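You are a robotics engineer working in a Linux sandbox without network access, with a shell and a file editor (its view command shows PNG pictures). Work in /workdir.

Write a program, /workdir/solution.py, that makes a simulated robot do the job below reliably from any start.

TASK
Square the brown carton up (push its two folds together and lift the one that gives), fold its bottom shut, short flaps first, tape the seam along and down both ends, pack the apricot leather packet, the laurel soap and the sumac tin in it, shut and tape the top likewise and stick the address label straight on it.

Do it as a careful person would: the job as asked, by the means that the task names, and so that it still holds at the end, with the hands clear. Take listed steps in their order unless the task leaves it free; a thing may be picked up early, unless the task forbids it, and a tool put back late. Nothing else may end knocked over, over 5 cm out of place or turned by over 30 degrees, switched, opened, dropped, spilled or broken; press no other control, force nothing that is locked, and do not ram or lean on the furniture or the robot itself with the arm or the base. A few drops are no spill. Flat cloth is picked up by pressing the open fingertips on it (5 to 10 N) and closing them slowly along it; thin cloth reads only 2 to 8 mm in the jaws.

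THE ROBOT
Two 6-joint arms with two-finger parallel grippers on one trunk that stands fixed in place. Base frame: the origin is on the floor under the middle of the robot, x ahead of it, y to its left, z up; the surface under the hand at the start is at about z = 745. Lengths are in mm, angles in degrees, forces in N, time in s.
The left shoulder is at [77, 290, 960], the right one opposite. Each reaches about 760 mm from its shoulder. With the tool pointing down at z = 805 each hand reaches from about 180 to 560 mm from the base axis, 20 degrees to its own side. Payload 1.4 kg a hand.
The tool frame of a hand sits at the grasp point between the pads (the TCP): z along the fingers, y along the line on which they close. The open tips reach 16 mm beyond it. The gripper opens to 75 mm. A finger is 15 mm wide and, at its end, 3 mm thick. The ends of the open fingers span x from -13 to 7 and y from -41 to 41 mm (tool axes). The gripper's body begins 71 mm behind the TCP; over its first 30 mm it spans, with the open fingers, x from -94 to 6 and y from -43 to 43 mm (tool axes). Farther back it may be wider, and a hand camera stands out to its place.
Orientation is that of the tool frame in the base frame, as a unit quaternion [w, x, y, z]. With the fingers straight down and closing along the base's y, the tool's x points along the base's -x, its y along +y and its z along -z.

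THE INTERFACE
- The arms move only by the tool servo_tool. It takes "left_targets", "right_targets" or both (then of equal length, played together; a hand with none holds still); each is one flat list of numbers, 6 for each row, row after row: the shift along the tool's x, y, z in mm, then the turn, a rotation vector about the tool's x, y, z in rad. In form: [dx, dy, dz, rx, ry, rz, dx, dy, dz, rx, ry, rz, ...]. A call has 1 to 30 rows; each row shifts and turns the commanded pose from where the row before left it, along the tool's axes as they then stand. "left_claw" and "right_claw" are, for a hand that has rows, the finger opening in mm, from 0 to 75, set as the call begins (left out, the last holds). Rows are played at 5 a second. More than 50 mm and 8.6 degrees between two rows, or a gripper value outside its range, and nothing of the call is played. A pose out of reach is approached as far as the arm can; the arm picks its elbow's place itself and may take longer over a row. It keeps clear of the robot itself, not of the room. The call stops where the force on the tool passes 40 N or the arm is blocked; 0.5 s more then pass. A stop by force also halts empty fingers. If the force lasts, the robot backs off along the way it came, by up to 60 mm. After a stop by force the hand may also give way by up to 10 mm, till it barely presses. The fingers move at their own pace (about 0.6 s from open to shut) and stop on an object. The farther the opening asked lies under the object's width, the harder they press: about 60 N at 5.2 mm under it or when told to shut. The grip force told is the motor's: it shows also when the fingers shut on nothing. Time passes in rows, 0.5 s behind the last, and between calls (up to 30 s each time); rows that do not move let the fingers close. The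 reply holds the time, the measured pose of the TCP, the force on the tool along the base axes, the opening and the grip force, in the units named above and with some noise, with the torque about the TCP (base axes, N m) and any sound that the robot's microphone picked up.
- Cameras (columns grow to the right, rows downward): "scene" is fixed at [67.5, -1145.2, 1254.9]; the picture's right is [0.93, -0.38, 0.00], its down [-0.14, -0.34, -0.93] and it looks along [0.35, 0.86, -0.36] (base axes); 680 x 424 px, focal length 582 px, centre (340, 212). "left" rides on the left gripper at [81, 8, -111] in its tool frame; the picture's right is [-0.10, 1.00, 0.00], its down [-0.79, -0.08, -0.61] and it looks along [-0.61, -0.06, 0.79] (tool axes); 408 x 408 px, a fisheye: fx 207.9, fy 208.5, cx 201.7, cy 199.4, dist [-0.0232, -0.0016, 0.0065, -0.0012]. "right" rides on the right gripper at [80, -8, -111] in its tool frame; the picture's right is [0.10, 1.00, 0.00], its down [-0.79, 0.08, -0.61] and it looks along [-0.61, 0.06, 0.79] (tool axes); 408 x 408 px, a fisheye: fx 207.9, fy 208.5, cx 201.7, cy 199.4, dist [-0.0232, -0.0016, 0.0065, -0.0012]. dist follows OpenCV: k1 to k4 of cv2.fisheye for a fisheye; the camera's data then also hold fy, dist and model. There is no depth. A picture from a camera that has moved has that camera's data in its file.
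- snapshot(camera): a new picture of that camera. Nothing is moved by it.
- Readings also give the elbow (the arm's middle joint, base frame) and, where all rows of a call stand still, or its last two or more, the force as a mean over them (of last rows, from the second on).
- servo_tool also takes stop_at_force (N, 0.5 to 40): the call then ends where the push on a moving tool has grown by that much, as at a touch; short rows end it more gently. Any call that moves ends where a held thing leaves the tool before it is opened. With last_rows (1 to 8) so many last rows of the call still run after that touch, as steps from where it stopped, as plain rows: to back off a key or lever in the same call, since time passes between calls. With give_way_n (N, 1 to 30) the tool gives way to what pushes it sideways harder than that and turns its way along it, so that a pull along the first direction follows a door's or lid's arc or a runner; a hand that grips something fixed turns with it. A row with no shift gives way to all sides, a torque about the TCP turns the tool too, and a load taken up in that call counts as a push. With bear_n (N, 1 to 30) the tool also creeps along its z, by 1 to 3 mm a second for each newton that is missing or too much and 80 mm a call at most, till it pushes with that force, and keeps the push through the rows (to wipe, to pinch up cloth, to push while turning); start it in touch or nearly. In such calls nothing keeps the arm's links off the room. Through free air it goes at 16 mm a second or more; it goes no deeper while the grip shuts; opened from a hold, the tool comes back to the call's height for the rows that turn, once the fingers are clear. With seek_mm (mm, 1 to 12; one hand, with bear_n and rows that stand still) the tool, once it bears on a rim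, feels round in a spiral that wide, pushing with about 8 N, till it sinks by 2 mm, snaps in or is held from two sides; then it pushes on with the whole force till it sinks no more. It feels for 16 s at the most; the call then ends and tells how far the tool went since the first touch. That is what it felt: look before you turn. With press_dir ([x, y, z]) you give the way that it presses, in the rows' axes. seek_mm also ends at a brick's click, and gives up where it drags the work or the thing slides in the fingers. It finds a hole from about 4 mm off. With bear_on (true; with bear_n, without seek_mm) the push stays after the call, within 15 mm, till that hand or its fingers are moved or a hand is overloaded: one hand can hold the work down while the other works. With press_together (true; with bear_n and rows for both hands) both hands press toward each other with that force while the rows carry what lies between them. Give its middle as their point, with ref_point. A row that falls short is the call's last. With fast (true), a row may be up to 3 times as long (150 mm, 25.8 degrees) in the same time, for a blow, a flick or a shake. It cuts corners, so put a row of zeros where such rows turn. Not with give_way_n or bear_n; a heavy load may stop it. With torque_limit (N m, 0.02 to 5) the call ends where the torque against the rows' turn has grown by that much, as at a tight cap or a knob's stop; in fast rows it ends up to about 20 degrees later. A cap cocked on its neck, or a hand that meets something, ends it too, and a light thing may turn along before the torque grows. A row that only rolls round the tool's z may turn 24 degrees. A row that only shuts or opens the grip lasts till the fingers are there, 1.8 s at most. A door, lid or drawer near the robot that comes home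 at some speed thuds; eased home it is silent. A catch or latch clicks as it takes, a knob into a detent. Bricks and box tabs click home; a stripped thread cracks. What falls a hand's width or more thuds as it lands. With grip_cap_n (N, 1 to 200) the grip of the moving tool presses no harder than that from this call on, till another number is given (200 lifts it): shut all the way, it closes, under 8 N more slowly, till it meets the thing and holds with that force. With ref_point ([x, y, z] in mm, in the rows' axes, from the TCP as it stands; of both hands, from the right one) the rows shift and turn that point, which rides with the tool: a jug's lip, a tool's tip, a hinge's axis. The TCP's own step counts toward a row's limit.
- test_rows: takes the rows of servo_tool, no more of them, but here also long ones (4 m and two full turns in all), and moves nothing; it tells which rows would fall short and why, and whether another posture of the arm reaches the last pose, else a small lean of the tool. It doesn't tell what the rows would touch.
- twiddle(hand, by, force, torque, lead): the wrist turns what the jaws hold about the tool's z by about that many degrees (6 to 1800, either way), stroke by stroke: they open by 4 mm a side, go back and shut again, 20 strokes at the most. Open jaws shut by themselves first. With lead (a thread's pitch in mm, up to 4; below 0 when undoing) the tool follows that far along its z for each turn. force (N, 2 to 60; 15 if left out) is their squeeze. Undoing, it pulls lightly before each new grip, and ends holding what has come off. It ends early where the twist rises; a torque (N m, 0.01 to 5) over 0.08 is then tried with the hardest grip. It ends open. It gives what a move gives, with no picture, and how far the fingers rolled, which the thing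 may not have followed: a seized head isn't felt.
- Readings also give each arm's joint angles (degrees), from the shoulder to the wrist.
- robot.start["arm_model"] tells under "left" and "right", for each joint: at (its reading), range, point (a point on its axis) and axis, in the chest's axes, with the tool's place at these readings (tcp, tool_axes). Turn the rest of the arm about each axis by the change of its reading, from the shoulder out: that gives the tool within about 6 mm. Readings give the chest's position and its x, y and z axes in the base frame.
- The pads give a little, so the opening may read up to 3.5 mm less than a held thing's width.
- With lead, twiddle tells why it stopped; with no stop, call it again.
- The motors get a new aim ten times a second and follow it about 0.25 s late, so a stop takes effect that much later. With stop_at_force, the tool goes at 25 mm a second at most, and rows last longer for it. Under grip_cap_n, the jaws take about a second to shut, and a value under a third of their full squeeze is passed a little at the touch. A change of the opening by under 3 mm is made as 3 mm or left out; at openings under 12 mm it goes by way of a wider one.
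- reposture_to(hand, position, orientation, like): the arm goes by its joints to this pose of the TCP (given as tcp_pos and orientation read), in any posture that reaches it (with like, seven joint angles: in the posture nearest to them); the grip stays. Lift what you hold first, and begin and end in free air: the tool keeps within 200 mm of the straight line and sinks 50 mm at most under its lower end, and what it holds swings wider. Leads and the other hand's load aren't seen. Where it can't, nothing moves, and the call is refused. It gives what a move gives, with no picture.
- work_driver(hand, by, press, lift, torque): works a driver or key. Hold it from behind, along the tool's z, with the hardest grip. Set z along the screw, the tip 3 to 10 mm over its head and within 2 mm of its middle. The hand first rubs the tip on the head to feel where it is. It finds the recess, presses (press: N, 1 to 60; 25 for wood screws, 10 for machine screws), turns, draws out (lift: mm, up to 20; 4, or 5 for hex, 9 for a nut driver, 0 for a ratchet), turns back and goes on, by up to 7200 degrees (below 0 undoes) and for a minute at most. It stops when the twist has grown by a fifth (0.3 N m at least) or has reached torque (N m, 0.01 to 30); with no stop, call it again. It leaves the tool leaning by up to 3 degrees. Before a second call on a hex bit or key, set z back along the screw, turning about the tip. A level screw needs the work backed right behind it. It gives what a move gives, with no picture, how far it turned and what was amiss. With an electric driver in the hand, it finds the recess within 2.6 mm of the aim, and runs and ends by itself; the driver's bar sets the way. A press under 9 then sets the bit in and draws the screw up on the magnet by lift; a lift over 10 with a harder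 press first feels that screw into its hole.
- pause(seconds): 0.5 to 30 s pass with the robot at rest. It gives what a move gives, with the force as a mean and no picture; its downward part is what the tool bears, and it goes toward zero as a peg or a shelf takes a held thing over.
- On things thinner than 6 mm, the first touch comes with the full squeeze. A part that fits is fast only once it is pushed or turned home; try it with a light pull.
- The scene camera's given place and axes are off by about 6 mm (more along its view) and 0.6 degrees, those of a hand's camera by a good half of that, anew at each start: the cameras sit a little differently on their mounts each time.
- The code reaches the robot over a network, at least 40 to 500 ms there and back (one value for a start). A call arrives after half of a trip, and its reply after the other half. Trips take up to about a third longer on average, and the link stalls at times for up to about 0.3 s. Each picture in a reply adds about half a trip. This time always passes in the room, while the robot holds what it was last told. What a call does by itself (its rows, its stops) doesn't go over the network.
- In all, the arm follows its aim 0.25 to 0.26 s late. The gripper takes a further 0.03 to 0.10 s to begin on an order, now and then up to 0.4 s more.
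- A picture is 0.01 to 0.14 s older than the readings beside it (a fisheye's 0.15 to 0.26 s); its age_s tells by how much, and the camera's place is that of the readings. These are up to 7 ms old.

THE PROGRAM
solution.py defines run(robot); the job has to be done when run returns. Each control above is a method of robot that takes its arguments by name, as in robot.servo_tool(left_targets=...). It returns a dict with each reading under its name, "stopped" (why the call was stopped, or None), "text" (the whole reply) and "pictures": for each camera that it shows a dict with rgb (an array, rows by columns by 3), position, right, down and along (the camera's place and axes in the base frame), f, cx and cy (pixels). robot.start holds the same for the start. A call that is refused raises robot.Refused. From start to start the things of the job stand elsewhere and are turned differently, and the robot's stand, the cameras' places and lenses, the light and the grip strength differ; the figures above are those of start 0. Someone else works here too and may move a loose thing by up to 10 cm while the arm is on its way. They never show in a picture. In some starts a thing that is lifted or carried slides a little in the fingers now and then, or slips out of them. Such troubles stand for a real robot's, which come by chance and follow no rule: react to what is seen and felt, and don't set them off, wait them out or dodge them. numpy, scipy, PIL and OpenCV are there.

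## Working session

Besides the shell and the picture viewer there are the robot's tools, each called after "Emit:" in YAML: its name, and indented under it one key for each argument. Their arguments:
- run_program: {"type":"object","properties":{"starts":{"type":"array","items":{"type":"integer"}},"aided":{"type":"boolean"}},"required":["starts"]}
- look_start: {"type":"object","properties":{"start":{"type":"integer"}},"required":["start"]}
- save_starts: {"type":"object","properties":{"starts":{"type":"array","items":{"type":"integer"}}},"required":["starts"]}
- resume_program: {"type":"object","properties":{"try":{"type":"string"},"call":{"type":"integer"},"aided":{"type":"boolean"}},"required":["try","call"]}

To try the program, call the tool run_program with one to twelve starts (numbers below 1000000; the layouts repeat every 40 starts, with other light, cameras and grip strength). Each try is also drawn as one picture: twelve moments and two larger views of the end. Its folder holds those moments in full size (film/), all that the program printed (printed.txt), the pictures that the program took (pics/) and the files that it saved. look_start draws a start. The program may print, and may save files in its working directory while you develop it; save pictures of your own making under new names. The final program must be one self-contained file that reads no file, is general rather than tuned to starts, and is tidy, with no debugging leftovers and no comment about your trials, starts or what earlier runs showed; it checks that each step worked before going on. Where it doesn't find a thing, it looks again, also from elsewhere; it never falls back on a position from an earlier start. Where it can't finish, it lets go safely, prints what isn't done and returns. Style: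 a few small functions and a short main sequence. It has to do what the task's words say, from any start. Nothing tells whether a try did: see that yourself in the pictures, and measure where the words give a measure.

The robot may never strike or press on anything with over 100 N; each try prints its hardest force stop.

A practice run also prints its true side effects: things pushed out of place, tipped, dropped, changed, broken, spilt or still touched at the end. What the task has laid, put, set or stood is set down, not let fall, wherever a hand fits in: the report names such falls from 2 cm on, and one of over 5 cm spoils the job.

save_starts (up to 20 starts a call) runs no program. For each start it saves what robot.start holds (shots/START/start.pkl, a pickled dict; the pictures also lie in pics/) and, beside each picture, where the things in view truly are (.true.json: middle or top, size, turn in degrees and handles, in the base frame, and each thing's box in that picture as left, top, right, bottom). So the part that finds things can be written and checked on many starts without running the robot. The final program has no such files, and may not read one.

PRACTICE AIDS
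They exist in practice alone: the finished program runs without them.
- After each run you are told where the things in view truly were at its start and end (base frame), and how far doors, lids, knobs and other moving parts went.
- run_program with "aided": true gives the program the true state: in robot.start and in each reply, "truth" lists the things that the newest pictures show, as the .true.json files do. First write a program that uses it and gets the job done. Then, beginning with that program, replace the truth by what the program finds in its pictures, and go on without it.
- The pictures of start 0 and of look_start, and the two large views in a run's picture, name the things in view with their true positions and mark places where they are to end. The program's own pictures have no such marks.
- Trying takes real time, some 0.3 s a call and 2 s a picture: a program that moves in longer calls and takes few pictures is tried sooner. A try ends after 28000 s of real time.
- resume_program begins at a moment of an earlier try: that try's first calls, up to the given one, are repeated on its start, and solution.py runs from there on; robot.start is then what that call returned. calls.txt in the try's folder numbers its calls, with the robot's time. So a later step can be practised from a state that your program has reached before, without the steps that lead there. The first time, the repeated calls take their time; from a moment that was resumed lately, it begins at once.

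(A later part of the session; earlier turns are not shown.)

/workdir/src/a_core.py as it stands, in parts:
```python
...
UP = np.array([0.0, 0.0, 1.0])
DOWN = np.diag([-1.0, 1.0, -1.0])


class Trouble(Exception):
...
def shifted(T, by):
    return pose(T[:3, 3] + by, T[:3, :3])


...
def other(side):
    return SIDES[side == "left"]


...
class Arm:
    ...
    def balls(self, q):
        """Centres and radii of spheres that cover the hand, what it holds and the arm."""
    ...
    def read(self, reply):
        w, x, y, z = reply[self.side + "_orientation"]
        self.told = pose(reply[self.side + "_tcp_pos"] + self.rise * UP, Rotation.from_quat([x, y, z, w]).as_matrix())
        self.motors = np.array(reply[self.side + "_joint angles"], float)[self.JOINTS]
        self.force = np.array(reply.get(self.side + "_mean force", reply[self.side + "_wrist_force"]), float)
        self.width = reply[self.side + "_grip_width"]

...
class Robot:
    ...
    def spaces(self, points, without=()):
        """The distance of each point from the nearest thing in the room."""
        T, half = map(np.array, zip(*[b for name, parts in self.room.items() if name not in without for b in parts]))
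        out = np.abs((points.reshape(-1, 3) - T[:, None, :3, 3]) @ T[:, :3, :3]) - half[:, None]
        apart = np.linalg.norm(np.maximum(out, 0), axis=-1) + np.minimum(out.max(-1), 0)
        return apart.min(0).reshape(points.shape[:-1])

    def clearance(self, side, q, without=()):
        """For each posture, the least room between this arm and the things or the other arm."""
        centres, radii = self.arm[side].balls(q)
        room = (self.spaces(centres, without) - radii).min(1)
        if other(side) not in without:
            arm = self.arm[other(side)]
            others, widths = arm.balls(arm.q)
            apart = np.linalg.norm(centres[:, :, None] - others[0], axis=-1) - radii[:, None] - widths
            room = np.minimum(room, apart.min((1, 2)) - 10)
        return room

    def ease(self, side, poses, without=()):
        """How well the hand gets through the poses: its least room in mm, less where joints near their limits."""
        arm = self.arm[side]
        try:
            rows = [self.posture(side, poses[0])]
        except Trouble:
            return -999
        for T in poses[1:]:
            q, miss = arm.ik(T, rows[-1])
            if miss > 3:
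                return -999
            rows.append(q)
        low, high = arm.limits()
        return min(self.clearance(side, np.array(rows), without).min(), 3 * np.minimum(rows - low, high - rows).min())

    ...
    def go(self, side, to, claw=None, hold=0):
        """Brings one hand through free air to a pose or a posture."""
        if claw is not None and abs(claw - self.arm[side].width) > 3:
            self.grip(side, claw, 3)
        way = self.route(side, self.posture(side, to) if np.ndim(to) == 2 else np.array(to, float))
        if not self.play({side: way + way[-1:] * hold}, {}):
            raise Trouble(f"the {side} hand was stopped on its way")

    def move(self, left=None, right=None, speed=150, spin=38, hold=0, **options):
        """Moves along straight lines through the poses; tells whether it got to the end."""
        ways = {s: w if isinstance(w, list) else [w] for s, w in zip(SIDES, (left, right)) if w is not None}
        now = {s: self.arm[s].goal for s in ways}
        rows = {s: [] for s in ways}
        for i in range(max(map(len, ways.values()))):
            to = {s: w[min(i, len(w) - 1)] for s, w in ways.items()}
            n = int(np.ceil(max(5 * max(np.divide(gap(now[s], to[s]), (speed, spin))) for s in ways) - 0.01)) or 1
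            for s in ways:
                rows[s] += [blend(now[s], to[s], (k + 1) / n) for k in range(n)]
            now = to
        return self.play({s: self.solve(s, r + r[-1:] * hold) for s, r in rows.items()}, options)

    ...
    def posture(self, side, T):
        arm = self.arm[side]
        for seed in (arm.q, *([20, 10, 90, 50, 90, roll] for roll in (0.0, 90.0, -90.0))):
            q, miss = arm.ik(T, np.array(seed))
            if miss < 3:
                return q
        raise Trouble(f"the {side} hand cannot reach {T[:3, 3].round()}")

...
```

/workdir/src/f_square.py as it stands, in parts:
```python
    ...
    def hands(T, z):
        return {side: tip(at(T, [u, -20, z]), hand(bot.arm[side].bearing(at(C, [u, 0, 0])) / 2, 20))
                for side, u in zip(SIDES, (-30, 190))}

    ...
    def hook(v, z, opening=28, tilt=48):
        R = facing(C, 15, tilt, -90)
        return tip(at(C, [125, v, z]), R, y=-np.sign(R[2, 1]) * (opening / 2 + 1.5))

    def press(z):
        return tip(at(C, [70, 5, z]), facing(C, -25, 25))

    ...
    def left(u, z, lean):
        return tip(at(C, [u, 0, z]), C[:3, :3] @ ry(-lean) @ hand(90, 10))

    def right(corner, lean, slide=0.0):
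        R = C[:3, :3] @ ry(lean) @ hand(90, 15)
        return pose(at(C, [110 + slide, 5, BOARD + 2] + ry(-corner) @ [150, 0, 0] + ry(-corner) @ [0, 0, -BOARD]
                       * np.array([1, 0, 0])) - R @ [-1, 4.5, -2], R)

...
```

```bash
cd /workdir; cat src/c_vision.py src/d_survey.py src/e_carton.py
```

```text
# ---------------------------------------------------------------- finding things

def shades(view):
    """Redness, yellowness and brightness of each pixel, against the table's."""
    logs = np.log(cv2.GaussianBlur(view.rgb, (0, 0), 0.6).astype(np.float32) + 8)
    return (logs @ [[1, 0, 1 / 3], [-1, 1, 1 / 3], [0, -1, 1 / 3]] - view.arm.tint).astype(np.float32)


def plan_view(views, z, xs, ys):
    """The shades of the level z as seen from above: at each place the median of the five steepest views."""
    grid = np.dstack([*np.meshgrid(xs, ys, indexing="ij"), np.full((len(xs), len(ys)), z)])
    layers, slants = [], []
    for view in views:
        uv, ray = view.pixels(grid).astype(np.float32), view.T[:3, 3] - grid
        seen = cv2.remap(view.clear(), uv, None, cv2.INTER_NEAREST) > 0
        layers.append(np.where(seen[..., None], cv2.remap(shades(view), uv, None, cv2.INTER_LINEAR), np.inf))
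        slants.append(np.where(seen, np.hypot(ray[..., 0], ray[..., 1]) / ray[..., 2], np.inf))
    layers = np.sort(np.take_along_axis(np.array(layers), np.argsort(slants, axis=0)[:5, ..., None], 0), axis=0)
    middle = np.isfinite(layers).sum(0, keepdims=True) // 2
    return np.nan_to_num(np.take_along_axis(layers, middle, 0)[0], posinf=-1)


def colours(plan):
    """How well each place of a plan view fits each colour, from 0 to 1."""
    red, yellow, light = np.moveaxis(plan, -1, 0)

    def every(*excess):
        return np.clip(0.5 + 5 * np.min(excess, axis=0), 0, 1)

    return {"red": every(red - 0.35, 0.1 - yellow), "green": every(-0.18 - red, yellow + 0.1),
            "orange": every(red - 0.05, yellow - 0.2), "white": every(light - 0.4, -0.15 - yellow),
            "black": every(-0.1 - red, -0.2 - yellow, 0.05 - light, light + 0.99),
            "wood": every(red + 0.12, yellow + 0.18),
            "card": every(light / 2 - 1.5 * red + 0.04, 0.55 - light, red + 0.2, 0.2 - np.abs(yellow))}


def spot(views, z, patches, yaws, near=(480, 0), reach=(330, 680)):
    """Where a pattern of patches (colour, weight, x, y, length, width) fits the level z best, and how well."""
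    xs, ys = (np.arange(c - r, c + r, 4.0) for c, r in zip(near, reach))
    maps = colours(plan_view(views, z, xs, ys))
    size = int(max(np.hypot(abs(x) + a / 2, abs(y) + (b or a) / 2) for _, _, x, y, a, b in patches) / 4) + 1
    cells = 4.0 * (np.indices((2 * size + 1,) * 2).transpose(1, 2, 0) - size)
    best = (-1, None)
    for yaw in yaws:
        score = 0
        for colour, weight, x, y, a, b in patches:
            off = np.abs(cells @ rz(yaw)[:2, :2] - [x, y])
            inside = (off <= [a / 2, b / 2]).all(-1) if b else np.linalg.norm(off, axis=-1) <= a / 2
            score += weight * cv2.filter2D(maps[colour], -1, inside / inside.sum(), borderType=cv2.BORDER_CONSTANT)
        i, j = np.unravel_index(score.argmax(), score.shape)
        if score[i, j] > best[0]:
            best = score[i, j], pose([xs[i], ys[j], TABLE], rz(yaw))
    return best


def outline(parts):
    """Points along the edges of blocks and of discs (which have two sizes only), and the edges' directions."""
    points, ways = [], []
    for T, half in parts:
        if len(half) == 2:
            turns = np.linspace(0, 2 * np.pi, int(half[0] * 0.6) + 8, endpoint=False)
            way = np.column_stack([-np.sin(turns), np.cos(turns), 0 * turns])
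            local = np.column_stack([half[0] * np.cos(turns), half[0] * np.sin(turns), half[1] + 0 * turns])
        else:
            rows = [(np.roll([s, b, c], k) * half, np.eye(3)[k]) for k in range(3)
                    for s in np.linspace(-1, 1, int(half[k] / 7) + 2)[1:-1]
                    for b in ((-1, 1) if half[k - 2] > 2 else (1,)) for c in ((-1, 1) if half[k - 1] > 2 else (1,))]
            local, way = map(np.array, zip(*rows))
        points.append(at(T, local))
        ways.append(way @ T[:3, :3].T)
    return np.vstack(points), np.vstack(ways)


def visible(view, points, parts):
    """Which points the view shows, with the parts in the way."""
    uv = np.clip(view.pixels(points).round().astype(int), 0, np.array(view.rgb.shape[1::-1]) - 1)
    seen = cv2.erode(view.clear(), np.ones((7, 7), np.uint8), borderValue=0)[uv[:, 1], uv[:, 0]] > 0
    for T, half in parts:
        half = np.maximum(np.r_[[0.75 * half[0]] * 2, half[1]] if len(half) == 2 else half - 0.7, 0.01)
        eye, ends = at(inv(T), view.T[:3, 3]), at(inv(T), points)
        hits = np.sort((np.array([-half, half])[:, None] - eye) / (ends - eye + 1e-9), axis=0)
        seen &= ~((hits[0].max(1) < hits[1].min(1)) & (hits[0].max(1) < 0.995))
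    return seen


def edge_profiles(view, parts, points, ways, spread):
    """For each seen point: the edge strength across its edge, and how the model's numbers move it along that."""
    seen = visible(view, points[0], parts)
    uv = view.pixels(points[:, seen])
    along = view.pixels(points[0, seen] + ways[seen]) - uv[0]
    along /= np.linalg.norm(along, axis=1, keepdims=True) + 1e-9
    across = along[:, ::-1] * [1, -1]
    moves = ((uv[1:] - uv[0]) * across).sum(-1).T * 10
    step = np.maximum(np.linalg.norm(moves * spread, axis=1) / 7, 0.4)[:, None]
    if not seen.any():
        return np.zeros((0, 41)), moves
    line = uv[0, :, None] + (step * np.arange(-21, 22))[..., None] * across[:, None]
    logs = np.log(view.rgb.astype(np.float32) + 25)
    cut = sum(cv2.remap(logs, (line + k * along[:, None]).astype(np.float32), None, cv2.INTER_LINEAR)
              for k in (-2, -1, 0, 1, 2)) / 5
    change = cut[:, 2:] - cut[:, :-2]
    strength = np.linalg.norm(change - 0.5 * change.mean(-1, keepdims=True), axis=-1)
    return strength / (strength.max(1, keepdims=True) + 0.025), moves / step


def fit(views, model, spread):
    """The numbers, from zero within about their spread, that lay the model on the pictures' edges, and how well."""
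    rng, spread = np.random.default_rng(0), np.array(spread, float)
    x = np.zeros(len(spread))
    for scale in (1, 0.5, 0.22, 0.1, 0.04):
        parts = model(x)
        points = np.array([outline(model(x + d))[0] for d in np.vstack([0 * x, 0.1 * np.eye(len(x))])])
        ways = outline(parts)[1]
        profiles, moves = map(np.vstack, zip(*[edge_profiles(v, parts, points, ways, scale * spread) for v in views]))
        if len(profiles) < 8:
            return x, 0.0
        pick = rng.permutation(len(profiles))[:900]
        profiles, moves, rows = profiles[pick], moves[pick], np.arange(len(pick))
        mean, cover = 0 * x, np.diag((1.3 * scale * spread) ** 2)
        for _ in range(10):
            tries = rng.multivariate_normal(mean, cover, 500)
            where = np.clip(20 + tries @ moves.T, 0, 39.99)
            cell, part = where.astype(int), where % 1
            score = (profiles[rows, cell] * (1 - part) + profiles[rows, cell + 1] * part).mean(1)
            best = np.argsort(0.004 * (((x + tries) / spread) ** 2).sum(1) - score)[:40]
            mean, cover = tries[best].mean(0), 0.8 * np.cov(tries[best].T) + 0.2 * cover
        x = x + mean
    return x, score[best].mean()


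def moved(T, x):
    """T shifted by x[0], x[1] and x[3] along its axes and turned by x[2] about its z."""
    return T @ pose([x[0], x[1], x[3]], rz(x[2]))


def locate(views, T, parts, spread=(8, 8, 5, 3)):
    """Refines the pose of a rigid thing that stands level."""
    x, quality = fit(views, lambda x: [(moved(T, x) @ P, half) for P, half in parts], spread)
    return moved(T, x), quality


def lying(x, y, top, *size):
    """A block or a disc (diameter, height) with its top at this height."""
    return block(pose([x, y, top - size[-1] / 2]), *size)


# Each thing has its origin on the table: the level and pattern to spot it by, the turns to try, and its parts.
THINGS = {
    "carton": (8, [("card", 2.6, 75, 0, 370, 262), ("card", -1.6, 75, 0, 430, 322)], range(-135, -44, 4),
               [lying(75, 0, 11, 370, 262, 0), *[lying(40, v, 11, 0, 70, 0) for v in (-95, 95)]]),
    "soap": (37, [("green", 1.5, 0, 0, 58, 46), ("green", -0.5, 0, 0, 80, 70)], range(0, 180, 10),
             [lying(0, 0, 37, 58, 46, 32)]),
    "tin": (31, [("red", 1.5, 0, 0, 54, 0), ("red", -1.2, 0, 0, 90, 0), ("white", 0.7, 0, 0, 20, 0),
                 ("white", -0.7, 0, 0, 90, 0)], [0], [lying(0, 0, 31, 54, 26)]),
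    "packet": (25, [("orange", 1.8, 0, 0, 110, 50), ("orange", -1.5, 0, 0, 140, 80), ("white", 0.6, 0, 0, 44, 22),
                    ("white", -0.6, 0, 0, 140, 80)], range(0, 180, 6), [lying(0, 0, 25, 110, 50, 20)]),
    "label": (80, [("white", 1, 0, 0, 62, 100), ("white", -0.6, 0, 0, 110, 150), ("black", 0.7, 0, 37, 120, 110)],
              range(0, 360, 6), [lying(0, 0, 80, 62, 100, 0), lying(0, 37, 79.5, 120, 110, 75)]),
    "gun": (50, [("red", 0.7, 0, 0, 70, 0), ("orange", 0.6, 0, 0, 104, 0), ("red", 0.5, -122, -27.5, 125, 24)],
            range(0, 360, 5), [lying(0, 0, 59, 72, 2), lying(0, 0, 59, 104, 50), lying(103, -59, 60, 23, 50),
                               lying(-123, -27.5, 49, 125, 22, 34)]),
    "stand": (15, [("white", 1, 25, 0, 50, 340), ("white", -1, -25, 0, 50, 340)], range(-36, 37, 6), []),
}


def find(views, name, **where):
    """Where a thing is, and how sure the colours and the edges are of it."""
    z, patches, yaws, parts = THINGS[name]
    score, T = spot(views, TABLE + z, patches, yaws, **where)
    T, quality = locate(views, T, parts)
    return T, score, quality


def learn_tint(arm, views):
    plan = plan_view([v for v in views if v.arm is arm], TABLE, np.arange(260, 620, 10), np.arange(-300, 400, 10))
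    arm.tint = arm.tint + np.median(plan.reshape(-1, 3), axis=0)


# ---------------------------------------------------------------- looking

ITEMS = ("packet", "soap", "tin")
SURVEY = [[0, 9, 99, 72, 90, 0], [2, 33, 68, 78, 90, 80], [10, 23, 91, 58, 125, 32], [5, 0, 112, 26, 135, 80],
          [20, -3, 117, 14, 105, 11], [-8, 12, 104, 44, 90, -20], [38, 22, 88, 58, 97, 38], [36, 14, 96, 52, 80, -55],
          [25, 8, 98, 42, 50, -80], [10, 22, 84, 73, 90, -95], [14, 3, 119, 46, 52, -12], [30, 30, 72, 66, 112, -20]]


def note(bot, name, T):
    """Remembers where a thing lies and keeps the arms off it."""
    bot.known[name] = T
    parts = [block(P, *(2 * half[[0, 0, 1]] if len(half) == 2 else 2 * half)) for P, half in THINGS[name][3]]
    if name == "gun":
        parts.append(block(pose([65, -25, 34], rz(-40)), 100, 40, 52))
    bot.room[name] = [(T @ P, half) for P, half in parts]


def peek(bot, side, target, distance=270, rolls=(0, 40, -40, 80, -80)):
    """Takes a picture of a place from as steeply above as the hand can get."""
    def ways():
        for far, tilt, roll in itertools.product((1, 1.25, 1.5), (0, 15, 30, 45), rolls):
            R = hand(bot.arm[side].bearing(target), tilt, roll)
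            yield [pose(target - R @ (far * distance * unit([-0.26, 0, 0.96]) + [81, 0, -111]), R)]

    bot.go(side, bot.choose(side, ways(), enough=30, least=15)[0], hold=2)
    return bot.look(side)


def survey(bot):
    """Looks over the table from many postures, calibrates the arms on these views and finds the things."""
    views = []
    for k in range(len(SURVEY)):
        bot.swing(left=SURVEY[k - 4], right=SURVEY[k], hold=2)
        views += [bot.look(side) for side in SIDES]
    if calibrate(list(bot.arm.values()), views) < 300:
        raise Trouble("the cameras' pictures do not agree")
    for arm in bot.arm.values():
        learn_tint(arm, views)
    found = {name: find(views, name)[0] for name in ("carton", "gun", "label", *ITEMS)}
    level = np.median([T[2, 3] for T in found.values()])
    for arm in bot.arm.values():
        arm.lift(TABLE - level)
    for view in views:
        view.place()
    for name, T in found.items():
        note(bot, name, pose([*T[:2, 3], TABLE], T[:3, :3]))
    survey_room(bot, views)


def survey_room(bot, views):
    """Notes the trays, the stand with the instructions and the wall beside the table."""
    bot.room["trays"] = [block(bot.known["gun"] @ pose([-21, 37, 6]), 340, 250, 12),
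                         block(bot.known["label"] @ pose([0, -42, 6]), 180, 300, 12)]
    stand = spot(views, TABLE + 15, *THINGS["stand"][1:3], near=(690, 0), reach=(170, 450))[1]
    bot.room["stand"] = [block(stand @ pose([0, 0, 0], ry(12)) @ pose([70, 0, 150]), 160, 440, 330)]
    ys = np.arange(300, 900, 4.0)
    wood = colours(plan_view(views, TABLE, np.arange(280, 700, 8.0), ys))["wood"].mean(0)
    bot.room["wall"] = [block(pose([400, ys[np.cumsum(wood - 0.3).argmax()] + 145, 1000]), 1600, 200, 1200)]


# ---------------------------------------------------------------- the carton's shape

# The carton's frame lies in its middle: x along the long walls, z toward the end that is worked on.
WALLS = ("far", "near", "left", "right")
BOARD = 3.6
FINGERS = np.array([(x, k * y, z) for z in np.linspace(16, -58, 16) for k in (-1, 1)
                    for thick in [np.interp(z, [-58, -30, -10, 16], [22, 15, 5, 3])]
                    for x, y in ((5, thick), (z - 22, min(thick, 6)), (max(z - 22, -25), thick))])


def wall(B, name, corner=90.0):
    """A frame in the middle of a wall's inner face, with y outward; corner is the angle between the walls."""
    half = B @ pose(R=rz(180 * (name in ("near", "right"))))
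    if name in ("left", "right"):
        return half @ pose(rz(corner) @ [75, 0, 0])
    return half @ pose([110, 0, 0], rz(corner - 180))


def flap(B, name, angle, corner=90.0, end=1):
    """A frame on a flap's outer face at its hinge, with y outward and z along the flap; 90 degrees is shut."""
    hinge = 55.5 if name in ("left", "right") else 52
    return wall(B, name, corner) @ pose(R=ry(90 - 90 * end)) @ pose([0, 0, hinge], rx(angle)) @ pose([0, BOARD, 0])


def panels(B, upper, lower, corner=90.0):
    """The four walls and the eight flaps, at these angles, as blocks."""
    sizes = (150, 150, 220, 220)
    parts = [block(wall(B, name, corner) @ pose([0, BOARD / 2, 0]), size + 4, BOARD, 111 if size > 200 else 104)
             for name, size in zip(WALLS, sizes)]
    return parts + [block(flap(B, name, angle, corner, end) @ pose([0, -BOARD / 2, 37.5]), size - 6, BOARD, 75)
                    for end, angles in ((1, upper), (-1, lower)) for name, size, angle in zip(WALLS, sizes, angles)]


def tube(C, corner):
    """The frame of a carton that lies on its front wall, whose frame is C."""
    return C @ pose([0, 0, BOARD], rx(90)) @ pose(rz(corner) @ [75, 0, 0])


def touching(F, R, radius, along=0.0):
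    """The pose of a shut hand that rests on the flap F with its tips this far from the hinge."""
    points = (FINGERS - [-1, 0, 16]) @ (F[:3, :3].T @ R).T
    return tip(at(F, [along, -points[points[:, 2] + radius < 77, 1].min(), radius]), R)
```

```bash
cd /workdir; cat src/f_square.py dev/devkit.py dev/e27.py dev/go.sh dev/mk.sh; cat dev/dry.py
```

```text
# ---------------------------------------------------------------- squaring the carton up

def facing(C, bearing, tilt, roll=0):
    """A hand's orientation, with its bearing counted from the way the lying carton's top points."""
    return C[:3, :3] @ hand(90 + bearing, tilt, roll)


def see_flat(bot):
    C = bot.known["carton"]
    views = [peek(bot, side, at(C, [u, -20, 0]), 300) for side, u in zip(SIDES, (-30, 190))]
    C, score, quality = find(views, "carton", near=C[:2, 3], reach=(330, 400))
    if score < 0.8 or quality < 0.35:
        raise Trouble("the flat carton is not to be seen")
    note(bot, "carton", pose([*C[:2, 3], TABLE], C[:3, :3]))
    return bot.known["carton"]


def roomy_place(bot, C):
    """The place near C where the flat carton lies within easy reach and has room beside its folds."""
    rim = outline([lying(75, 0, 10, 370, 262, 0)])[0]
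    folds = [[-124, 0, 10], [-140, 0, 80], [275, 0, 10], [290, 0, 70]]
    best = (-np.inf, C)
    for x, dy, yaw in itertools.product(range(440, 521, 10), range(-90, 91, 10), range(-105, -74, 5)):
        T = pose([x, C[1, 3] + dy, TABLE], rz(yaw))
        room = bot.spaces(at(T, np.vstack([folds, rim])), ("table", "carton"))
        score = min(room[4:].min(), 12) * 3 + np.minimum(room[:4], [22, 50, 22, 50]).sum()
        score -= 0.2 * abs(x - 480) + 0.5 * abs(yaw + 90) + 0.03 * abs(T[1, 3] - 40)
        score -= max(325 - at(T, [125, -143, 0])[0], 0)
        best = max(best, (score, T), key=lambda pair: pair[0])
    return best[1]


def slide_flat(bot, C, to):
    """Presses on the flat carton with both hands and slides it."""
    def hands(T, z):
        return {side: tip(at(T, [u, -20, z]), hand(bot.arm[side].bearing(at(C, [u, 0, 0])) / 2, 20))
                for side, u in zip(SIDES, (-30, 190))}

    for side, T in hands(C, 50).items():
        bot.go(side, T, 50)
    bot.move(**hands(C, 11), speed=60)
    bot.move(**hands(C, 11), left_push=-4 * UP, right_push=-4 * UP, hold=1)
    ways = {side: hands(to, 0)[side][:3, 3] - T[:3, 3] for side, T in hands(C, 0).items()}
    drag = {side + "_push": 3.2 * way / max(np.linalg.norm(way), 15) - 4 * UP for side, way in ways.items()}
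    bot.move(**hands(blend(C, to, 0.15), 11), **drag, speed=30)
    bot.move(**hands(to, 11), speed=40, hold=2)
    bot.move(**hands(to, 11), left_push=0 * UP, right_push=0 * UP, hold=1)
    bot.move(**hands(to, 60))
    note(bot, "carton", to)


def lay_out(bot):
    """Slides the flat carton to where both hands can work on it."""
    to = roomy_place(bot, bot.known["carton"])
    for _ in range(3):
        C = see_flat(bot)
        off, turned = gap(C, to)
        if off < 12 and turned < 4:
            return
        slide_flat(bot, C, to)
    see_flat(bot)


def pinch_back_flap(bot, C):
    """Hooks a finger under the upper long flap where it overhangs, pinches it and bends it up."""
    def hook(v, z, opening=28, tilt=48):
        R = facing(C, 15, tilt, -90)
        return tip(at(C, [125, v, z]), R, y=-np.sign(R[2, 1]) * (opening / 2 + 1.5))

    def press(z):
        return tip(at(C, [70, 5, z]), facing(C, -25, 25))

    right = bot.arm["right"]
    bot.go("left", press(50), 50)
    bot.go("right", hook(-143, 45), 28)
    bot.move(left=press(22), right=hook(-143, 12))
    bot.move(left=press(9), right=hook(-143, -2), speed=30)
    bot.move(left=press(9), right=hook(-143, -2), left_push=-20 * UP, right_push=-2 * UP, hold=2)
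    z = right.true()[2, 3] - hook(-143, 0)[2, 3]
    bot.move(right=hook(-142, z + 2), right_push=0 * UP, speed=20)
    bot.move(right=hook(-126, z + 2), speed=20)
    bot.move(right=hook(-123, z + 7), right_push=6 * C[:3, 1], speed=10)
    bot.move(right=hook(-123, z + 12, 4), right_claw=0, right_push=4 * C[:3, 1] + 2 * UP, speed=15, hold=3)
    print("z", z, "width", right.width)
    for angle in (15, 30, 45, 60):
        along, normal = rx(-angle) @ [0, -1, 0], C[:3, :3] @ rx(-angle) @ UP
        bot.move(right=hook(-55.5 + 68 * along[1], z + 6 + 68 * along[2], 4, min(48, 90 - angle)),
                 right_push=5 * normal, speed=15)
    return z


def crack_open(bot):
    """Lifts the upper wall by its flap, so that the folds are no longer dead flat."""
    def grip(depth, corner=0):
        p = [125, -55.5, z + 9] + rx(-44) @ [0, -depth, 0] + ry(-corner) @ [150, 0, 0] - [150, 0, 0]
        return tip(at(C, p), facing(C, 5, 46, -90))

    def fold(height):
        return tip(at(C, [-104, -40, height]), C[:3, :3] @ rz(90) @ rx(-25) @ hand(0, 10))

    C = bot.known["carton"]
    z = pinch_back_flap(bot, C)
    bot.move(right=grip(68), right_push=0 * UP, speed=20)
    bot.grip("right", 14)
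    bot.move(right=grip(40), speed=30)
    print("deep", bot.grip("right", 0))
    bot.move(left=back(bot.arm["left"].goal, 30), left_push=0 * UP, left_claw=0)
    bot.move(left=[fold(40), fold(15)])
    bot.move(left=fold(5), left_push=-6 * UP, speed=30)
    for corner in (15, 30, 48):
        bot.move(right=grip(40, corner), right_push=2 * C[:3, :3] @ ry(-corner) @ UP, speed=30)
    snap(bot, "lifted")
    bot.move(right=grip(40, 18), right_push=0 * UP, speed=40)
    bot.grip("right", 30)
    bot.move(right=back(bot.arm["right"].goal, 50), left=fold(60), left_push=0 * UP, speed=60)
    see_tube(bot, C, 7)


def see_tube(bot, C, corner, spread=8):
    """Measures where the carton lies on its front wall, how far it is open and how far its flap is bent."""
    def model(x):
        return panels(tube(moved(C, x), corner + x[4]), (0, 0, -29 + x[5], 0), (0, 0, 0, 0), corner + x[4])

    bot.room["carton"] = model(np.zeros(6))
    views = [peek(bot, side, at(tube(C, corner), [u, 0, 90]), 300) for side, u in zip(SIDES, (-60, 60))]
    x, quality = fit(views, model, (spread, spread, spread / 2, 2, spread / 2, 8))
    bot.known.update(carton=moved(C, x * [1, 1, 1, 0, 0, 0]), corner=corner + x[4], bent=-29 + x[5])
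    bot.room["carton"] = model(x)
    return quality


def push_folds(bot):
    """Pushes the two folds together and lifts the right one over, far enough for the walls to stay square."""
    def left(u, z, lean):
        return tip(at(C, [u, 0, z]), C[:3, :3] @ ry(-lean) @ hand(90, 10))

    def right(corner, lean, slide=0.0):
        R = C[:3, :3] @ ry(lean) @ hand(90, 15)
        return pose(at(C, [110 + slide, 5, BOARD + 2] + ry(-corner) @ [150, 0, 0] + ry(-corner) @ [0, 0, -BOARD]
                       * np.array([1, 0, 0])) - R @ [-1, 4.5, -2], R)

    C, start = bot.known["carton"], bot.known["corner"]
    bot.go("left", left(-126, 40, 5), 0)
    bot.go("right", shifted(right(start, 10, 14), 45 * UP), 0)
    bot.move(left=left(-124, 0, 5), right=right(start, 10, 12), speed=40)
    bot.move(left=left(-114, 1, 5), right=right(start, 10), speed=20)
    for corner, force, lean, over in ((start + 2, 7, 5, 10), (20, 9, 5, 12), (40, 7, 5, 18), (65, 5.3, 15, 28),
                                      (92, 4.7, 35, 38)):
        push = force * C[:3, :3] @ unit(ry(-corner) @ [150, 0, 0] + [220, 0, 0])
        slide = 130 * (1 - np.cos(np.radians(corner))) * (corner > 30)
        bot.move(left=left(slide - 114, 1 if corner < 30 else 4, lean), right=right(corner, over, slide),
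                 left_push=push * [1, 1, 0], right_push=-push, speed=40)
        snap(bot, corner)
    bot.move(left=left(slide - 114, 4, 35), right=right(96, 40, slide), left_push=0 * UP,
             right_push=-3.5 * C[:3, 0] - 8 * UP, speed=10)
    bot.move(left=[left(slide - 150, 50, 35), left(slide - 270, 190, 25)])
    for corner, side, down in ((110, 1.8, 8), (130, 1, 7), (148, 0, 6)):
        bot.move(right=right(corner, 40, slide), right_push=-side * C[:3, 0] - down * UP, speed=40, hold=2)
    snap(bot, "over")
    bot.move(right=[right(corner, 40, slide) for corner in (130, 110, 90)], right_push=0 * UP, speed=60)
    bot.move(right=shifted(right(90, 30, slide + 30), 30 * UP))
    see_tube(bot, C @ pose([slide - 10, 0, 0]), 89, 12)

# ---- development only
import pickle, os, time
np.set_printoptions(precision=1, suppress=True, linewidth=200)
class Spy:
    """counts calls, logs replies"""
    def __init__(s, robot): s.r = robot; s.start = robot.start; s.n = 0; s.log = []; s.Refused = getattr(robot, 'Refused', Exception)
    def __getattr__(s, name):
        def call(**a):
            r = getattr(s.r, name)(**a); s.n += 1; s.last = r
            s.log.append((s.n, name, {k: v for k, v in r.items() if k != 'pictures'}))
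            if r.get('stopped') or 'out of reach' in r['text']: print('  call', s.n, 'STOP', r['stopped'] or [l for l in r['text'].split('\n') if 'reach' in l])
            for l in r['text'].split('\n'):
                if 'sound' in l or 'heard' in l or 'microphone' in l: print('  call', s.n, l)
            return r
        return call
VIEWS = []
_look = Robot.look
def _spy_look(self, name):
    v = _look(self, name); v.n = self.robot.n; v.name = name; v.truth = self.robot.last.get('truth'); v.hands = {s: a.true() for s, a in self.arm.items()}
    if v.arm: v.motors, v.sense, v.aim = v.arm.motors, v.arm.sense, v.arm.aim
    VIEWS.append(v); return v
Robot.look = _spy_look
_send = Robot.send
def _spy_send(self, steps, options):
    ok = _send(self, steps, options); self.robot.log[-1][2]['sent'] = {s: a.sent for s, a in self.arm.items()}
    return ok
Robot.send = _spy_send
def view_dict(v):
    d = dict(v.__dict__); d['arm'] = v.arm.side if v.arm else None; return d
def dump(g):
    pickle.dump(dict(views=[view_dict(v) for v in VIEWS], log=g.robot.log, arms={s: a.__dict__ for s, a in g.arm.items()}), open('log.pkl', 'wb'))
def checkpoint(g, name, **state):
    pickle.dump(dict(n=g.robot.n, arms={s: dict(a.__dict__) for s, a in g.arm.items()}, state=state, room=g.room, known=g.known), open(f'ck_{name}.pkl', 'wb'))
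    print('checkpoint', name, 'at call', g.robot.n)
def fix_arm(a):
    a.twist = np.zeros((6, 4, 4)); a.twist[:, :3, :3] = np.cross(np.eye(3), a.axis[:, None]); a.twist[:, :3, 3] = np.cross(a.point, a.axis)
    a.load = getattr(a, 'load', []); a.rise = getattr(a, 'rise', 0.); a.tint = getattr(a, 'tint', np.array([.24, .36, 4.58]))
def restore(robot, path):
    d = pickle.load(open(path, 'rb')); g = Robot.__new__(Robot); g.robot = Spy(robot); g.robot.n = d['n']; g.reply = robot.start; g.arm = {}
    g.room = Robot(robot).room if 'arm_model' in robot.start else Robot(type('S', (), dict(start=pickle.load(open('/workdir/shots/0/start.pkl', 'rb'))))).room
    g.room.update(d.get('room', {})); g.known = d.get('known', {})
    for s in SIDES:
        g.arm[s] = Arm.__new__(Arm); g.arm[s].push = np.zeros(3); g.arm[s].sense = np.zeros(6); g.arm[s].carry(); g.arm[s].__dict__.update(d['arms'][s])
        fix_arm(g.arm[s])
        if 'aim' not in d['arms'][s]: g.arm[s].aim = g.arm[s].aim_for(g.arm[s].row())
    return g, d['state']
def tell(g, tag=''):
    out = [tag]
    for s, a in g.arm.items():
        out.append(f"{s[0]} {a.true()[:3,3].round()} e{(a.true()[:3,3]-a.goal[:3,3]).round()} a{gap(a.true(),a.goal)[1]:.0f} F{a.force.round()} w{a.width:.0f}")
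    print(g.robot.n, *out)
SHORT = {'back bottom flap': 'Bb', 'front bottom flap': 'Fb', 'left bottom flap': 'Lb', 'right bottom flap': 'Rb', 'back top flap': 'Bt', 'front top flap': 'Ft', 'left top flap': 'Lt', 'right top flap': 'Rt', 'left wall': 'L', 'right wall': 'R', 'back wall': 'B'}
KNOWN = {}
def carton_truth(g, tag=''):
    out = []
    for t in g.robot.last.get('truth') or []:
        KNOWN[t['name']] = t
        n = t['name'].replace('brown carton', '').strip()
        if n in SHORT: out.append(f"{SHORT[n]}{t['now']:.0f}")
        elif n == '': out.append(f"C{np.array(t['centre']).astype(int)}y{t['yaw']:.0f}t{t.get('tilt')}")
    print('   ', tag, *sorted(out))
def snap(g, tag='', cams=('scene',)):
    for c in cams: v = g.look(c); v.tag = tag
    tell(g, tag); carton_truth(g)
def tip_at(g, s, x=-1.0, y=0.0): return at(g.arm[s].true(), [x, y, 16])

def aim(g, side, eye, target, up=(1, 0, 0), off=22):
    """tool pose whose camera is at eye and has the target 'off' degrees above the picture's centre"""
    z = unit(np.subtract(target, eye)); R = axes(z, -np.asarray(up, float)) @ ry(37.6 - off)
    return pose(np.asarray(eye, float) - R @ [81, 8 if side == 'left' else -8, -111], R)
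def tell(g, tag=''):
    out = [tag]
    for s, a in g.arm.items():
        if s in QUIET: continue
        out.append(f"{s[0]} {at(a.true(), a.contact).round()} e{(at(a.true(), a.contact)-at(a.goal, a.contact)).round()} a{gap(a.true(),a.goal)[1]:.0f} P{a.felt()} w{a.width:.0f}")
    print(g.robot.n, *out)
QUIET = set()
def carton_truth(g, tag='', seen={}):
    out = []
    for t in g.robot.last.get('truth') or []:
        KNOWN[t['name']] = t
        n = t['name'].replace('brown carton', '').strip()
        if n in SHORT: k, s = SHORT[n], f"{t['now']:.0f}"
        elif n == '' or 'tray' not in n and n != 'inside': k, s = n[-5:] or 'C', f"{np.array(t['centre']).astype(int)}y{t['yaw']:.0f}t{t.get('tilt')}"
        else: continue
        if seen.get(k) != s.replace('-0', '0'): out.append(k + s)
        seen[k] = s.replace('-0', '0')
    if out: print('   ', tag, *sorted(out))
_fit = fit
def fit(views, model, spread):
    x, q = _fit(views, model, spread); FITS.append(([v.n for v in views], model(x), model(0 * x)))
    if VERBOSE: print('      fit', [v.n for v in views][-4:], x, round(q, 2))
    return x, q
FITS = []; VERBOSE = True
_dump = dump
def dump(g):
    _dump(g); pickle.dump(FITS, open('fits.pkl', 'wb'))
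def stages(robot, *steps, ck=None):
    global VERBOSE
    g = restore(robot, f'/workdir/runs/{ck}.pkl')[0] if ck else Robot(Spy(robot))
    try:
        for step in steps:
            VERBOSE = step is not survey
            step(g); checkpoint(g, step.__name__); tell(g); carton_truth(g)
    except Trouble as e:
        print('TROUBLE', e); snap(g, 'trouble')
    finally: dump(g)
def run(robot): stages(robot, survey, lay_out, crack_open, push_folds)
#!/bin/bash
# go.sh exp.py start : build + dry run
cd /workdir; rm -f v/a.png; dev/mk.sh $1; python3 dev/dry.py ${2:-14} > /tmp/dry.txt 2>&1; grep -E "DRY|TROUBLE" /tmp/dry.txt | cut -c1-160 | head -${3:-14}; grep -A40 Traceback /tmp/dry.txt | grep -v '\^\^' | tail -9 | cut -c1-200; echo built
#!/bin/bash
# mk.sh exp.py : solution.py = src + devkit + experiment
cd /workdir; cat src/[a-y]_*.py dev/devkit.py "$@" > solution.py
"""Dry run: kinematic stand-in for the robot, to catch unreachable poses."""
import sys,pickle,json,numpy as np,os
from scipy.spatial.transform import Rotation as Rot
ns={}; exec(compile(open('/workdir/solution.py').read(),'solution','exec'),ns)
ns['calibrate']=lambda a,v:9999
ST=int(sys.argv[1])%40
def _truth():
    T={}
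    for c in ('scene','left','right'):
        for t in json.load(open(f'/workdir/shots/{ST}/pics/000_{c}.true.json'))['things']: T[t['name']]=t
    P=lambda t,o=(0,0,0):ns['pose']([*t.get('centre',t.get('top'))[:2],745],ns['rz'](t['yaw']))@ns['pose'](o)
    return dict(carton=P(T['brown carton inside'],[0,50,0]),gun=P(T['red tape gun'],[23,7,0]) if 'red tape gun' in T else P(T['laurel soap'])@ns['pose']([0,0,0],ns['rz'](86))@ns['pose']([87,-120,0]),label=P(T['address label']),soap=P(T['laurel soap']),tin=P(T['sumac tin']),packet=P(T['apricot leather packet']))
TR=_truth(); BOT=[]
_init=ns['Robot'].__init__
def init(s,r): _init(s,r); BOT.append(s)
ns['Robot'].__init__=init
ns['find']=lambda views,name,**k:(BOT[-1].known.get(name,TR[name]),1.2,.6)
ns['_fit']=lambda views,model,spread:(np.zeros(len(spread)),.6)
ns['learn_tint']=lambda *a:None
ns['spot']=lambda *a,**k:(1,ns['pose']([max(TR['carton'][0,3]+190,660),TR['carton'][1,3]-75,745]))
_sr=ns['survey_room']
def sr(bot,views):
    _sr(bot,views[:1]); bot.room['wall']=[ns['block'](ns['pose']([400,max(470,TR['label'][1,3]+120,TR['packet'][1,3]+60)+145,1000]),1600,200,1200)]
ns['survey_room']=sr
class Fake:
    def __init__(s,st):
        s.start=pickle.load(open(f'/workdir/shots/{st%40}/start.pkl','rb')); s.r=dict(s.start); s.w=dict(left=75,right=75); s.n=0
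        s.K={h:ns['Arm'](s.start,h) for h in ('left','right')}
        s.T={h:s.K[h].told for h in s.K}; s.q={h:s.K[h].zero.copy() for h in s.K}
    def balls(s,h):
        F,p,d=s.K[h].chain(s.q[h]); w=s.w[h]/2
        L=[('cam',(81,8 if h=='left' else -8,-111),23),('stalk',(35,0,-118),10),('cyl',(-44,0,-130),30),('cyl',(-44,0,-100),32),('j5',(-44,0,-166),33)]
        L+=[('body',(x,y,-72),24) for x in (-18,-45,-73) for y in (-21,21)]+[('fing',(-1,k*w,10),6) for k in (-1,1)]+[('fing',(-15,k*(w+4),-22),16) for k in (-1,1)]+[('fing',(-30,k*(w+8),-48),20) for k in (-1,1)]
        B=[(n,ns['at'](F,c),r) for n,c,r in L]+[('j5m',p[4]+d[4]*10,36),('j4',p[3],38)]
        B+=[('fore',c,34) for c in np.linspace(p[2],p[3],6)]+[('upper',c,42) for c in np.linspace(p[1],p[2],6)]
        return B
    def servo_tool(s,**a):
        r=dict(s.r,pictures={},text=''); s.n+=1; said=set()
        def say(key,*t):
            if key not in said: said.add(key); print('DRY: call',s.n,key,*t)
        for h in s.K: s.w[h]=a.get(h+'_claw',s.w[h]); r[h+'_grip_width']=s.K[h].width=s.w[h]
        rows={h:np.reshape(a[h+'_targets'],(-1,6)) for h in s.K if h+'_targets' in a}
        for i in range(len(next(iter(rows.values())))):
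            for h in rows:
                row=rows[h][i]
                assert np.linalg.norm(row[:3])<50 and np.linalg.norm(row[3:])<np.radians(8.6),row
                s.T[h]=s.T[h]@ns['pose'](row[:3],Rot.from_rotvec(row[3:]).as_matrix())
                s.q[h],e=s.K[h].ik(s.T[h],s.q[h])
                if e>6: say('short '+h,s.T[h][:3,3],s.q[h],round(e))
            B={h:s.balls(h) for h in s.K}
            for h in rows:
                for n,c,rad in B[h]:
                    if n not in ('upper','fore') and np.hypot(max(c[0]-165,0),max(c[2]-885,0))<rad: say('body '+h+' '+n,c.round(),s.T[h][:3,3].round())
                    if n!='fing' and c[2]-rad<735: say('table '+h+' '+n,c.round())
            for h in rows:
                cen,rr=s.K[h].balls(s.q[h])
                for name in BOT[-1].room:
                    if name in ('table','trunk','carton') or name in getattr(BOT[-1],'skip',()): continue
                    d=(BOT[-1].spaces(cen,[n for n in BOT[-1].room if n!=name])-rr).min()
                    if d<0: say('room '+h+' '+name,round(d),s.T[h][:3,3].round())
            g=min((np.linalg.norm(c-c2)-r1-r2,n,n2) for n,c,r1 in B['left'] for n2,c2,r2 in B['right'])
            if g[0]<12: say('arms '+g[1]+'-'+g[2],round(g[0]),s.T['left'][:3,3].round(),s.T['right'][:3,3].round())
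        for h in s.K:
            x,y,z,w=Rot.from_matrix(s.T[h][:3,:3]).as_quat()
            r[h+'_tcp_pos']=s.T[h][:3,3].copy(); r[h+'_orientation']=[w,x,y,z]; r[h+'_joint angles']=np.insert(s.q[h],2,0)
        s.r=r; return r
    def snapshot(s,camera): return dict(pictures={camera:s.start['pictures'][camera]},text='',stopped=None,truth=[])
    def pause(s,seconds): return s.r
ns['KNOWN'].update({k:dict(centre=[478,-118,756],now=0) for k in ('brown carton back wall','brown carton left wall')})
for c in ('scene','left','right'):
    for t in json.load(open(f'/workdir/shots/{int(sys.argv[1])%40}/pics/000_{c}.true.json'))['things']: ns['KNOWN'][t['name']]=t
f=Fake(int(sys.argv[1]))
_r=ns['restore']
def restore(robot,path):
    g,st=_r(robot,path); BOT.append(g)
    for h,a in g.arm.items(): f.T[h]=a.sent;f.q[h]=a.motors;f.w[h]=a.width;f.n=g.robot.n
    return g,st
ns['restore']=restore
os.chdir('/tmp'); ns['run'](f)
```

```bash
cd /workdir; python3 - <<'EOF'
import re
p='src/a_core.py'; s=open(p).read()
old=s[s.index('    def clearance(self'):s.index('    def ease(self')]
new='''    def apart(self, side, q):
        """For each posture, the least room between this arm and the other."""
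        (centres, radii), arm = self.arm[side].balls(q), self.arm[other(side)]
        others, widths = arm.balls(arm.q)
        return (np.linalg.norm(centres[:, :, None] - others[0], axis=-1) - radii[:, None] - widths).min((1, 2)) - 10

    def clearance(self, side, q, without=()):
        """For each posture, the least room between this arm and the things or the other arm."""
        centres, radii = self.arm[side].balls(q)
        room = (self.spaces(centres, without) - radii).min(1)
        return room if other(side) in without else np.minimum(room, self.apart(side, q))

'''
s=s.replace(old,new)
s=s.replace('''    def move(self, left=None''','''    def meet(self, left, right, claws=(None, None)):
        """Brings both hands to their poses, one after the other; the right one makes way first if it has to."""
        if self.apart("left", self.posture("left", left))[0] < 30:
            self.go("right", REST)
        self.go("left", left, claws[0])
        self.go("right", right, claws[1])

    def move(self, left=None''')
s=s.replace('''DOWN = np.diag([-1.0, 1.0, -1.0])
''','''DOWN = np.diag([-1.0, 1.0, -1.0])
REST = [0, 9, 99, 72, 90, 0]
''')
open(p,'w').write(s)
p='src/f_square.py'; s=open(p).read()
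s=s.replace('''    for side, T in hands(C, 50).items():
        bot.go(side, T, 50)
''','''    bot.meet(**hands(C, 50), claws=(50, 50))
''')
s=s.replace('''    bot.go("left", press(50), 50)
    bot.go("right", hook(-143, 45), 28)
''','''    bot.meet(press(50), hook(-143, 45), (50, 28))
''')
s=s.replace('''    bot.go("left", left(-126, 40, 5), 0)
    bot.go("right", shifted(right(start, 10, 14), 45 * UP), 0)
''','''    bot.meet(left(-126, 40, 5), shifted(right(start, 10, 14), 45 * UP), (0, 0))
''')
open(p,'w').write(s)
EOF
dev/go.sh dev/e27.py 14 30; cat dev/e19.py; cat dev/util.py
```

```text
DRY: call 33 table left body [416. -65. 741.]
DRY: call 48 room left label -1 [421.  89. 760.]
DRY: call 54 room left label -3 [421.  91. 767.]
built
def run(robot):
    g, st = restore(robot, '/workdir/runs/033_start14/ck_free.pkl')
    try:
        B = pose([487, -28, 744], rz(-88.3))   # x = u, y = v
        A = B[:3, :3] @ rz(90)
        RL = lambda a, t=10: A @ rx(-a) @ ry(-t) @ DOWN
        L = lambda u, z, a: tip(at(B, [u, 0, z]), RL(a))
        def Rr(th, lean, du=0):
            c, s = np.cos(np.radians(th)), np.sin(np.radians(th)); R = RL(lean, 15)
            return pose(at(B, [110 + 150 * c + 3.6 * s + du, 5, 3.6 + 150 * s + 2]) - R @ [-1, 4.5, -2], R)
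        g.move(left=shifted(g.arm['left'].goal, [0, 0, 30]), left_push=[0, 0, 0], right=shifted(Rr(7, 10, 12), [0, 0, 80]), right_claw=0)
        g.move(left=L(-124, 25, 5), right=shifted(Rr(7, 10, 12), [0, 0, 25]))
        g.move(left=L(-124, 0, 5), right=Rr(7, 10, 12), speed=30)
        g.move(left=L(-114, 1, 5), right=Rr(7, 10), speed=20); tell(g)
        def F(h, v): return A @ [0, h, -v]
        for th, f, ll, lr in ((9, 7, 5, 10), (20, 9, 5, 12), (40, 7, 5, 18), (65, 5.3, 15, 28), (92, 4.7, 35, 38)):
            psi = np.arctan2(150 * np.sin(np.radians(th)), 220 + 150 * np.cos(np.radians(th)))
            du = 130 * (1 - np.cos(np.radians(th))) if th > 30 else 0
            g.move(left=L(-114 + du, 1 if th < 30 else 4, ll), right=Rr(th, lr, du), left_push=F(-f * np.cos(psi), f * np.sin(-psi) * 0), right_push=F(f * np.cos(psi), f * np.sin(psi)), speed=40); snap(g, th)
        g.move(left=L(-114 + du, 4, 35), right=Rr(96, 40, du), left_push=F(0, 0), right_push=F(3.5, 8), speed=10); tell(g)
        g.move(left=[L(-200 + du, 100, 35), tip([380, 250, 940], DOWN)]); snap(g, 'alone')
        for th, h, v in ((110, 1.8, 8), (130, 1, 7), (148, 0, 6)):
            g.move(right=Rr(th, 40, du), right_push=F(h, v), speed=40); snap(g, th)
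        g.move(right=[Rr(t, 40, du) for t in (130, 110, 90)], right_push=F(0, 0), speed=60)
        g.move(right=shifted(Rr(90, 30, du + 30), [0, 0, 30]), hold=5); snap(g, 'free')
        g.robot.pause(seconds=20); snap(g, 'later')
        checkpoint(g, 'free', B=B)
    finally: dump(g)
import sys,json,glob,os
for _f in sorted(glob.glob('/workdir/src/[a-y]_*.py')): exec(compile(open(_f).read(),_f,'exec'))
import pickle
np.set_printoptions(precision=1, suppress=True, linewidth=200)
def start(st): return pickle.load(open(f'/workdir/shots/{st%40}/start.pkl','rb'))
def truth(st):
    T={}
    for c in ('scene','left','right'):
        for t in json.load(open(f'/workdir/shots/{st%40}/pics/000_{c}.true.json'))['things']: T[t['name']]=t
    return T
def line(im,v,A,B,f=1,col=(0,255,0)):
    uv=(v.pixels(np.linspace(A,B,20))+.5)*f-.5
    cv2.polylines(im,[np.round(np.clip(uv,-5000,5000)*16).astype(np.int32)],False,col,1,cv2.LINE_AA,4)
def big(v,f): return cv2.resize(v.rgb[:,:,::-1],None,fx=f,fy=f,interpolation=cv2.INTER_CUBIC if f>=1 else cv2.INTER_AREA)
def grid(ims,n):
    h=max(i.shape[0] for i in ims); w=max(i.shape[1] for i in ims)
    ims=[cv2.copyMakeBorder(i,0,h-i.shape[0],0,w-i.shape[1],0) for i in ims]
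    while len(ims)%n: ims.append(ims[0]*0)
    return np.vstack([np.hstack(ims[i:i+n]) for i in range(0,len(ims),n)])
def lastrun(k=-1): return sorted(glob.glob('/workdir/runs/*_start*'),key=lambda s:(int(s.split('/')[-1].split('_')[0]),os.path.getmtime(s)))[k]
def fix_arm(a):
    a.twist = np.zeros((6, 4, 4)); a.twist[:, :3, :3] = np.cross(np.eye(3), a.axis[:, None]); a.twist[:, :3, 3] = np.cross(a.point, a.axis)
    a.load = getattr(a, 'load', []); a.rise = getattr(a, 'rise', 0.); a.tint = getattr(a, 'tint', np.array([.24, .36, 4.58]))
def fakebot(st=14):
    return Robot(type('S',(),dict(start=start(st))))
def load(d=None):
    d=d or lastrun()
    if not d.startswith('/'): d=sorted(glob.glob('/workdir/runs/'+d+'*'))[0]
    L=pickle.load(open(d+'/log.pkl','rb'));arms={}
    for s in SIDES: arms[s]=Arm.__new__(Arm);arms[s].__dict__.update(L['arms'][s]);fix_arm(arms[s])
    V=[]
    for x in L['views']:
        v=View.__new__(View);v.__dict__.update(x);v.arm=arms.get(x['arm']);v.balls=getattr(v,'balls',[]);V.append(v)
    return V,arms,L['log']
def label(im,t):
    im=np.ascontiguousarray(im);cv2.putText(im,str(t),(4,16),0,.55,(0,0,0),3);cv2.putText(im,str(t),(4,16),0,.55,(0,255,255),1);return im
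def ortho(v,B,x0,x1,y0,y1,z,res=.5,step=20):
    X,Y=np.meshgrid(np.arange(x0,x1,res),np.arange(y1,y0,-res))
    im=cv2.remap(np.ascontiguousarray(v.rgb[:,:,::-1]),v.pixels(at(B,np.dstack([X,Y,X*0+z]))).astype(np.float32),None,cv2.INTER_CUBIC)
    for x in range(int(np.ceil(x0/step))*step,x1,step):
        for y in range(int(np.ceil(y0/step))*step,y1,step): cv2.circle(im,(int((x-x0)/res),int((y1-y)/res)),2 if x%100==0 and y%100==0 else 1,(255,255,0),-1)
        cv2.putText(im,str(x),(int((x-x0)/res)-10,10),0,.35,(255,255,255))
    for y in range(int(np.ceil(y0/step))*step,y1,step): cv2.putText(im,str(y),(0,int((y1-y)/res)+4),0,.35,(255,255,255))
    return im
def save(im,n='a'): cv2.imwrite(f'/workdir/v/{n}.png',im)
def sheet(d=None,n=4,crop=(100,60,560,424),f=.8,sel=None,name='a'):
    V,_,_=load(d);ims=[]
    for v in (V if sel is None else V[sel]):
        if v.arm is None: im=v.rgb[crop[1]:crop[3],crop[0]:crop[2],::-1]
        else: im=v.rgb[:crop[3]-crop[1],:,::-1]
        ims.append(label(cv2.resize(im,None,fx=f,fy=f,interpolation=cv2.INTER_AREA if f<1 else cv2.INTER_CUBIC),f"{v.n} {getattr(v,'tag','')}"))
    save(grid(ims,n),name)
def mosaic(V,x0,x1,y0,y1,z,res=1.,step=50):
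    X,Y=np.meshgrid(np.arange(x0,x1,res),np.arange(y1,y0,-res)); st=[]
    for v in V:
        if v.arm is None: continue
        uv=v.pixels(np.dstack([X,Y,X*0+z])).astype(np.float32)
        im=cv2.remap(v.rgb,uv,None,cv2.INTER_CUBIC).astype(np.float32); im[cv2.remap(v.clear(),uv,None,cv2.INTER_NEAREST)==0]=np.nan; st.append(im)
    import warnings; warnings.simplefilter('ignore')
    im=np.nan_to_num(np.nanmedian(np.array(st),0)).astype(np.uint8)[:,:,::-1].copy()
    for x in range(int(np.ceil(x0/step))*step,x1,step):
        for y in range(int(np.ceil(y0/step))*step,y1,step): cv2.circle(im,(int((x-x0)/res),int((y1-y)/res)),1,(255,255,0),-1)
        cv2.putText(im,str(x),(int((x-x0)/res)-10,10),0,.35,(255,255,255))
    for y in range(int(np.ceil(y0/step))*step,y1,step): cv2.putText(im,str(y),(0,int((y1-y)/res)+4),0,.35,(255,255,255))
    return im
STS=[0,1,5,8,9,11,14,18,21,33,35,37]
def alltruth(st,V=()):
    T=truth(st)
    for v in V:
        for t in v.truth or []: T[t['name']]=t
    if 'label feeder' not in T:
        t=T['address label']; T['label feeder']=dict(t,centre=at(pose(t['centre'],rz(t['yaw'])),[0,33,-38]))
    if 'brown carton' not in T:
        t=T['brown carton inside']; T['brown carton']=dict(t,centre=at(pose(t['top'],rz(t['yaw'])),[0,50,-76]))
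    return T

def resurvey(st,run='043'):
    """recalibrates a stored survey with the present model"""
    V,arms,_=load(f'{run}_start{st}'); H=[v for v in V if v.arm][:24]
    for v in H: a=v.arm; v.q=v.motors+a.sag(v.motors)-a.FLEX*(v.aim-v.motors-v.sense*a.DRAG)/a.GIVE-a.LAG*v.sense; v.place()
    n=calibrate(list(arms.values()),H); return H,arms,alltruth(st,V),n
def overlay(v,parts,f=2,col=(0,255,0),im=None):
    im=big(v,f) if im is None else im; P,t=outline(parts); ok=visible(v,P,parts)
    for p in (v.pixels(P[ok])+.5)*f-.5: cv2.circle(im,tuple(np.round(p*16).astype(int).tolist()),14,col,-1,cv2.LINE_AA,4)
    return im

def showfits(run=None,sel=None,f=1.,n=4,maxv=4):
    d=lastrun() if run is None else sorted(glob.glob('/workdir/runs/'+run+'*'))[0]
    V={v.n:v for v in load(d)[0]}; F=pickle.load(open(d+'/fits.pkl','rb')); ims=[]
    for i in (range(len(F)) if sel is None else sel):
        for k in F[i][0][:maxv]: ims.append(label(overlay(V[k],F[i][1],f)[:int(330*f)],f'{i}:{k}'))
    save(grid(ims,n))
```

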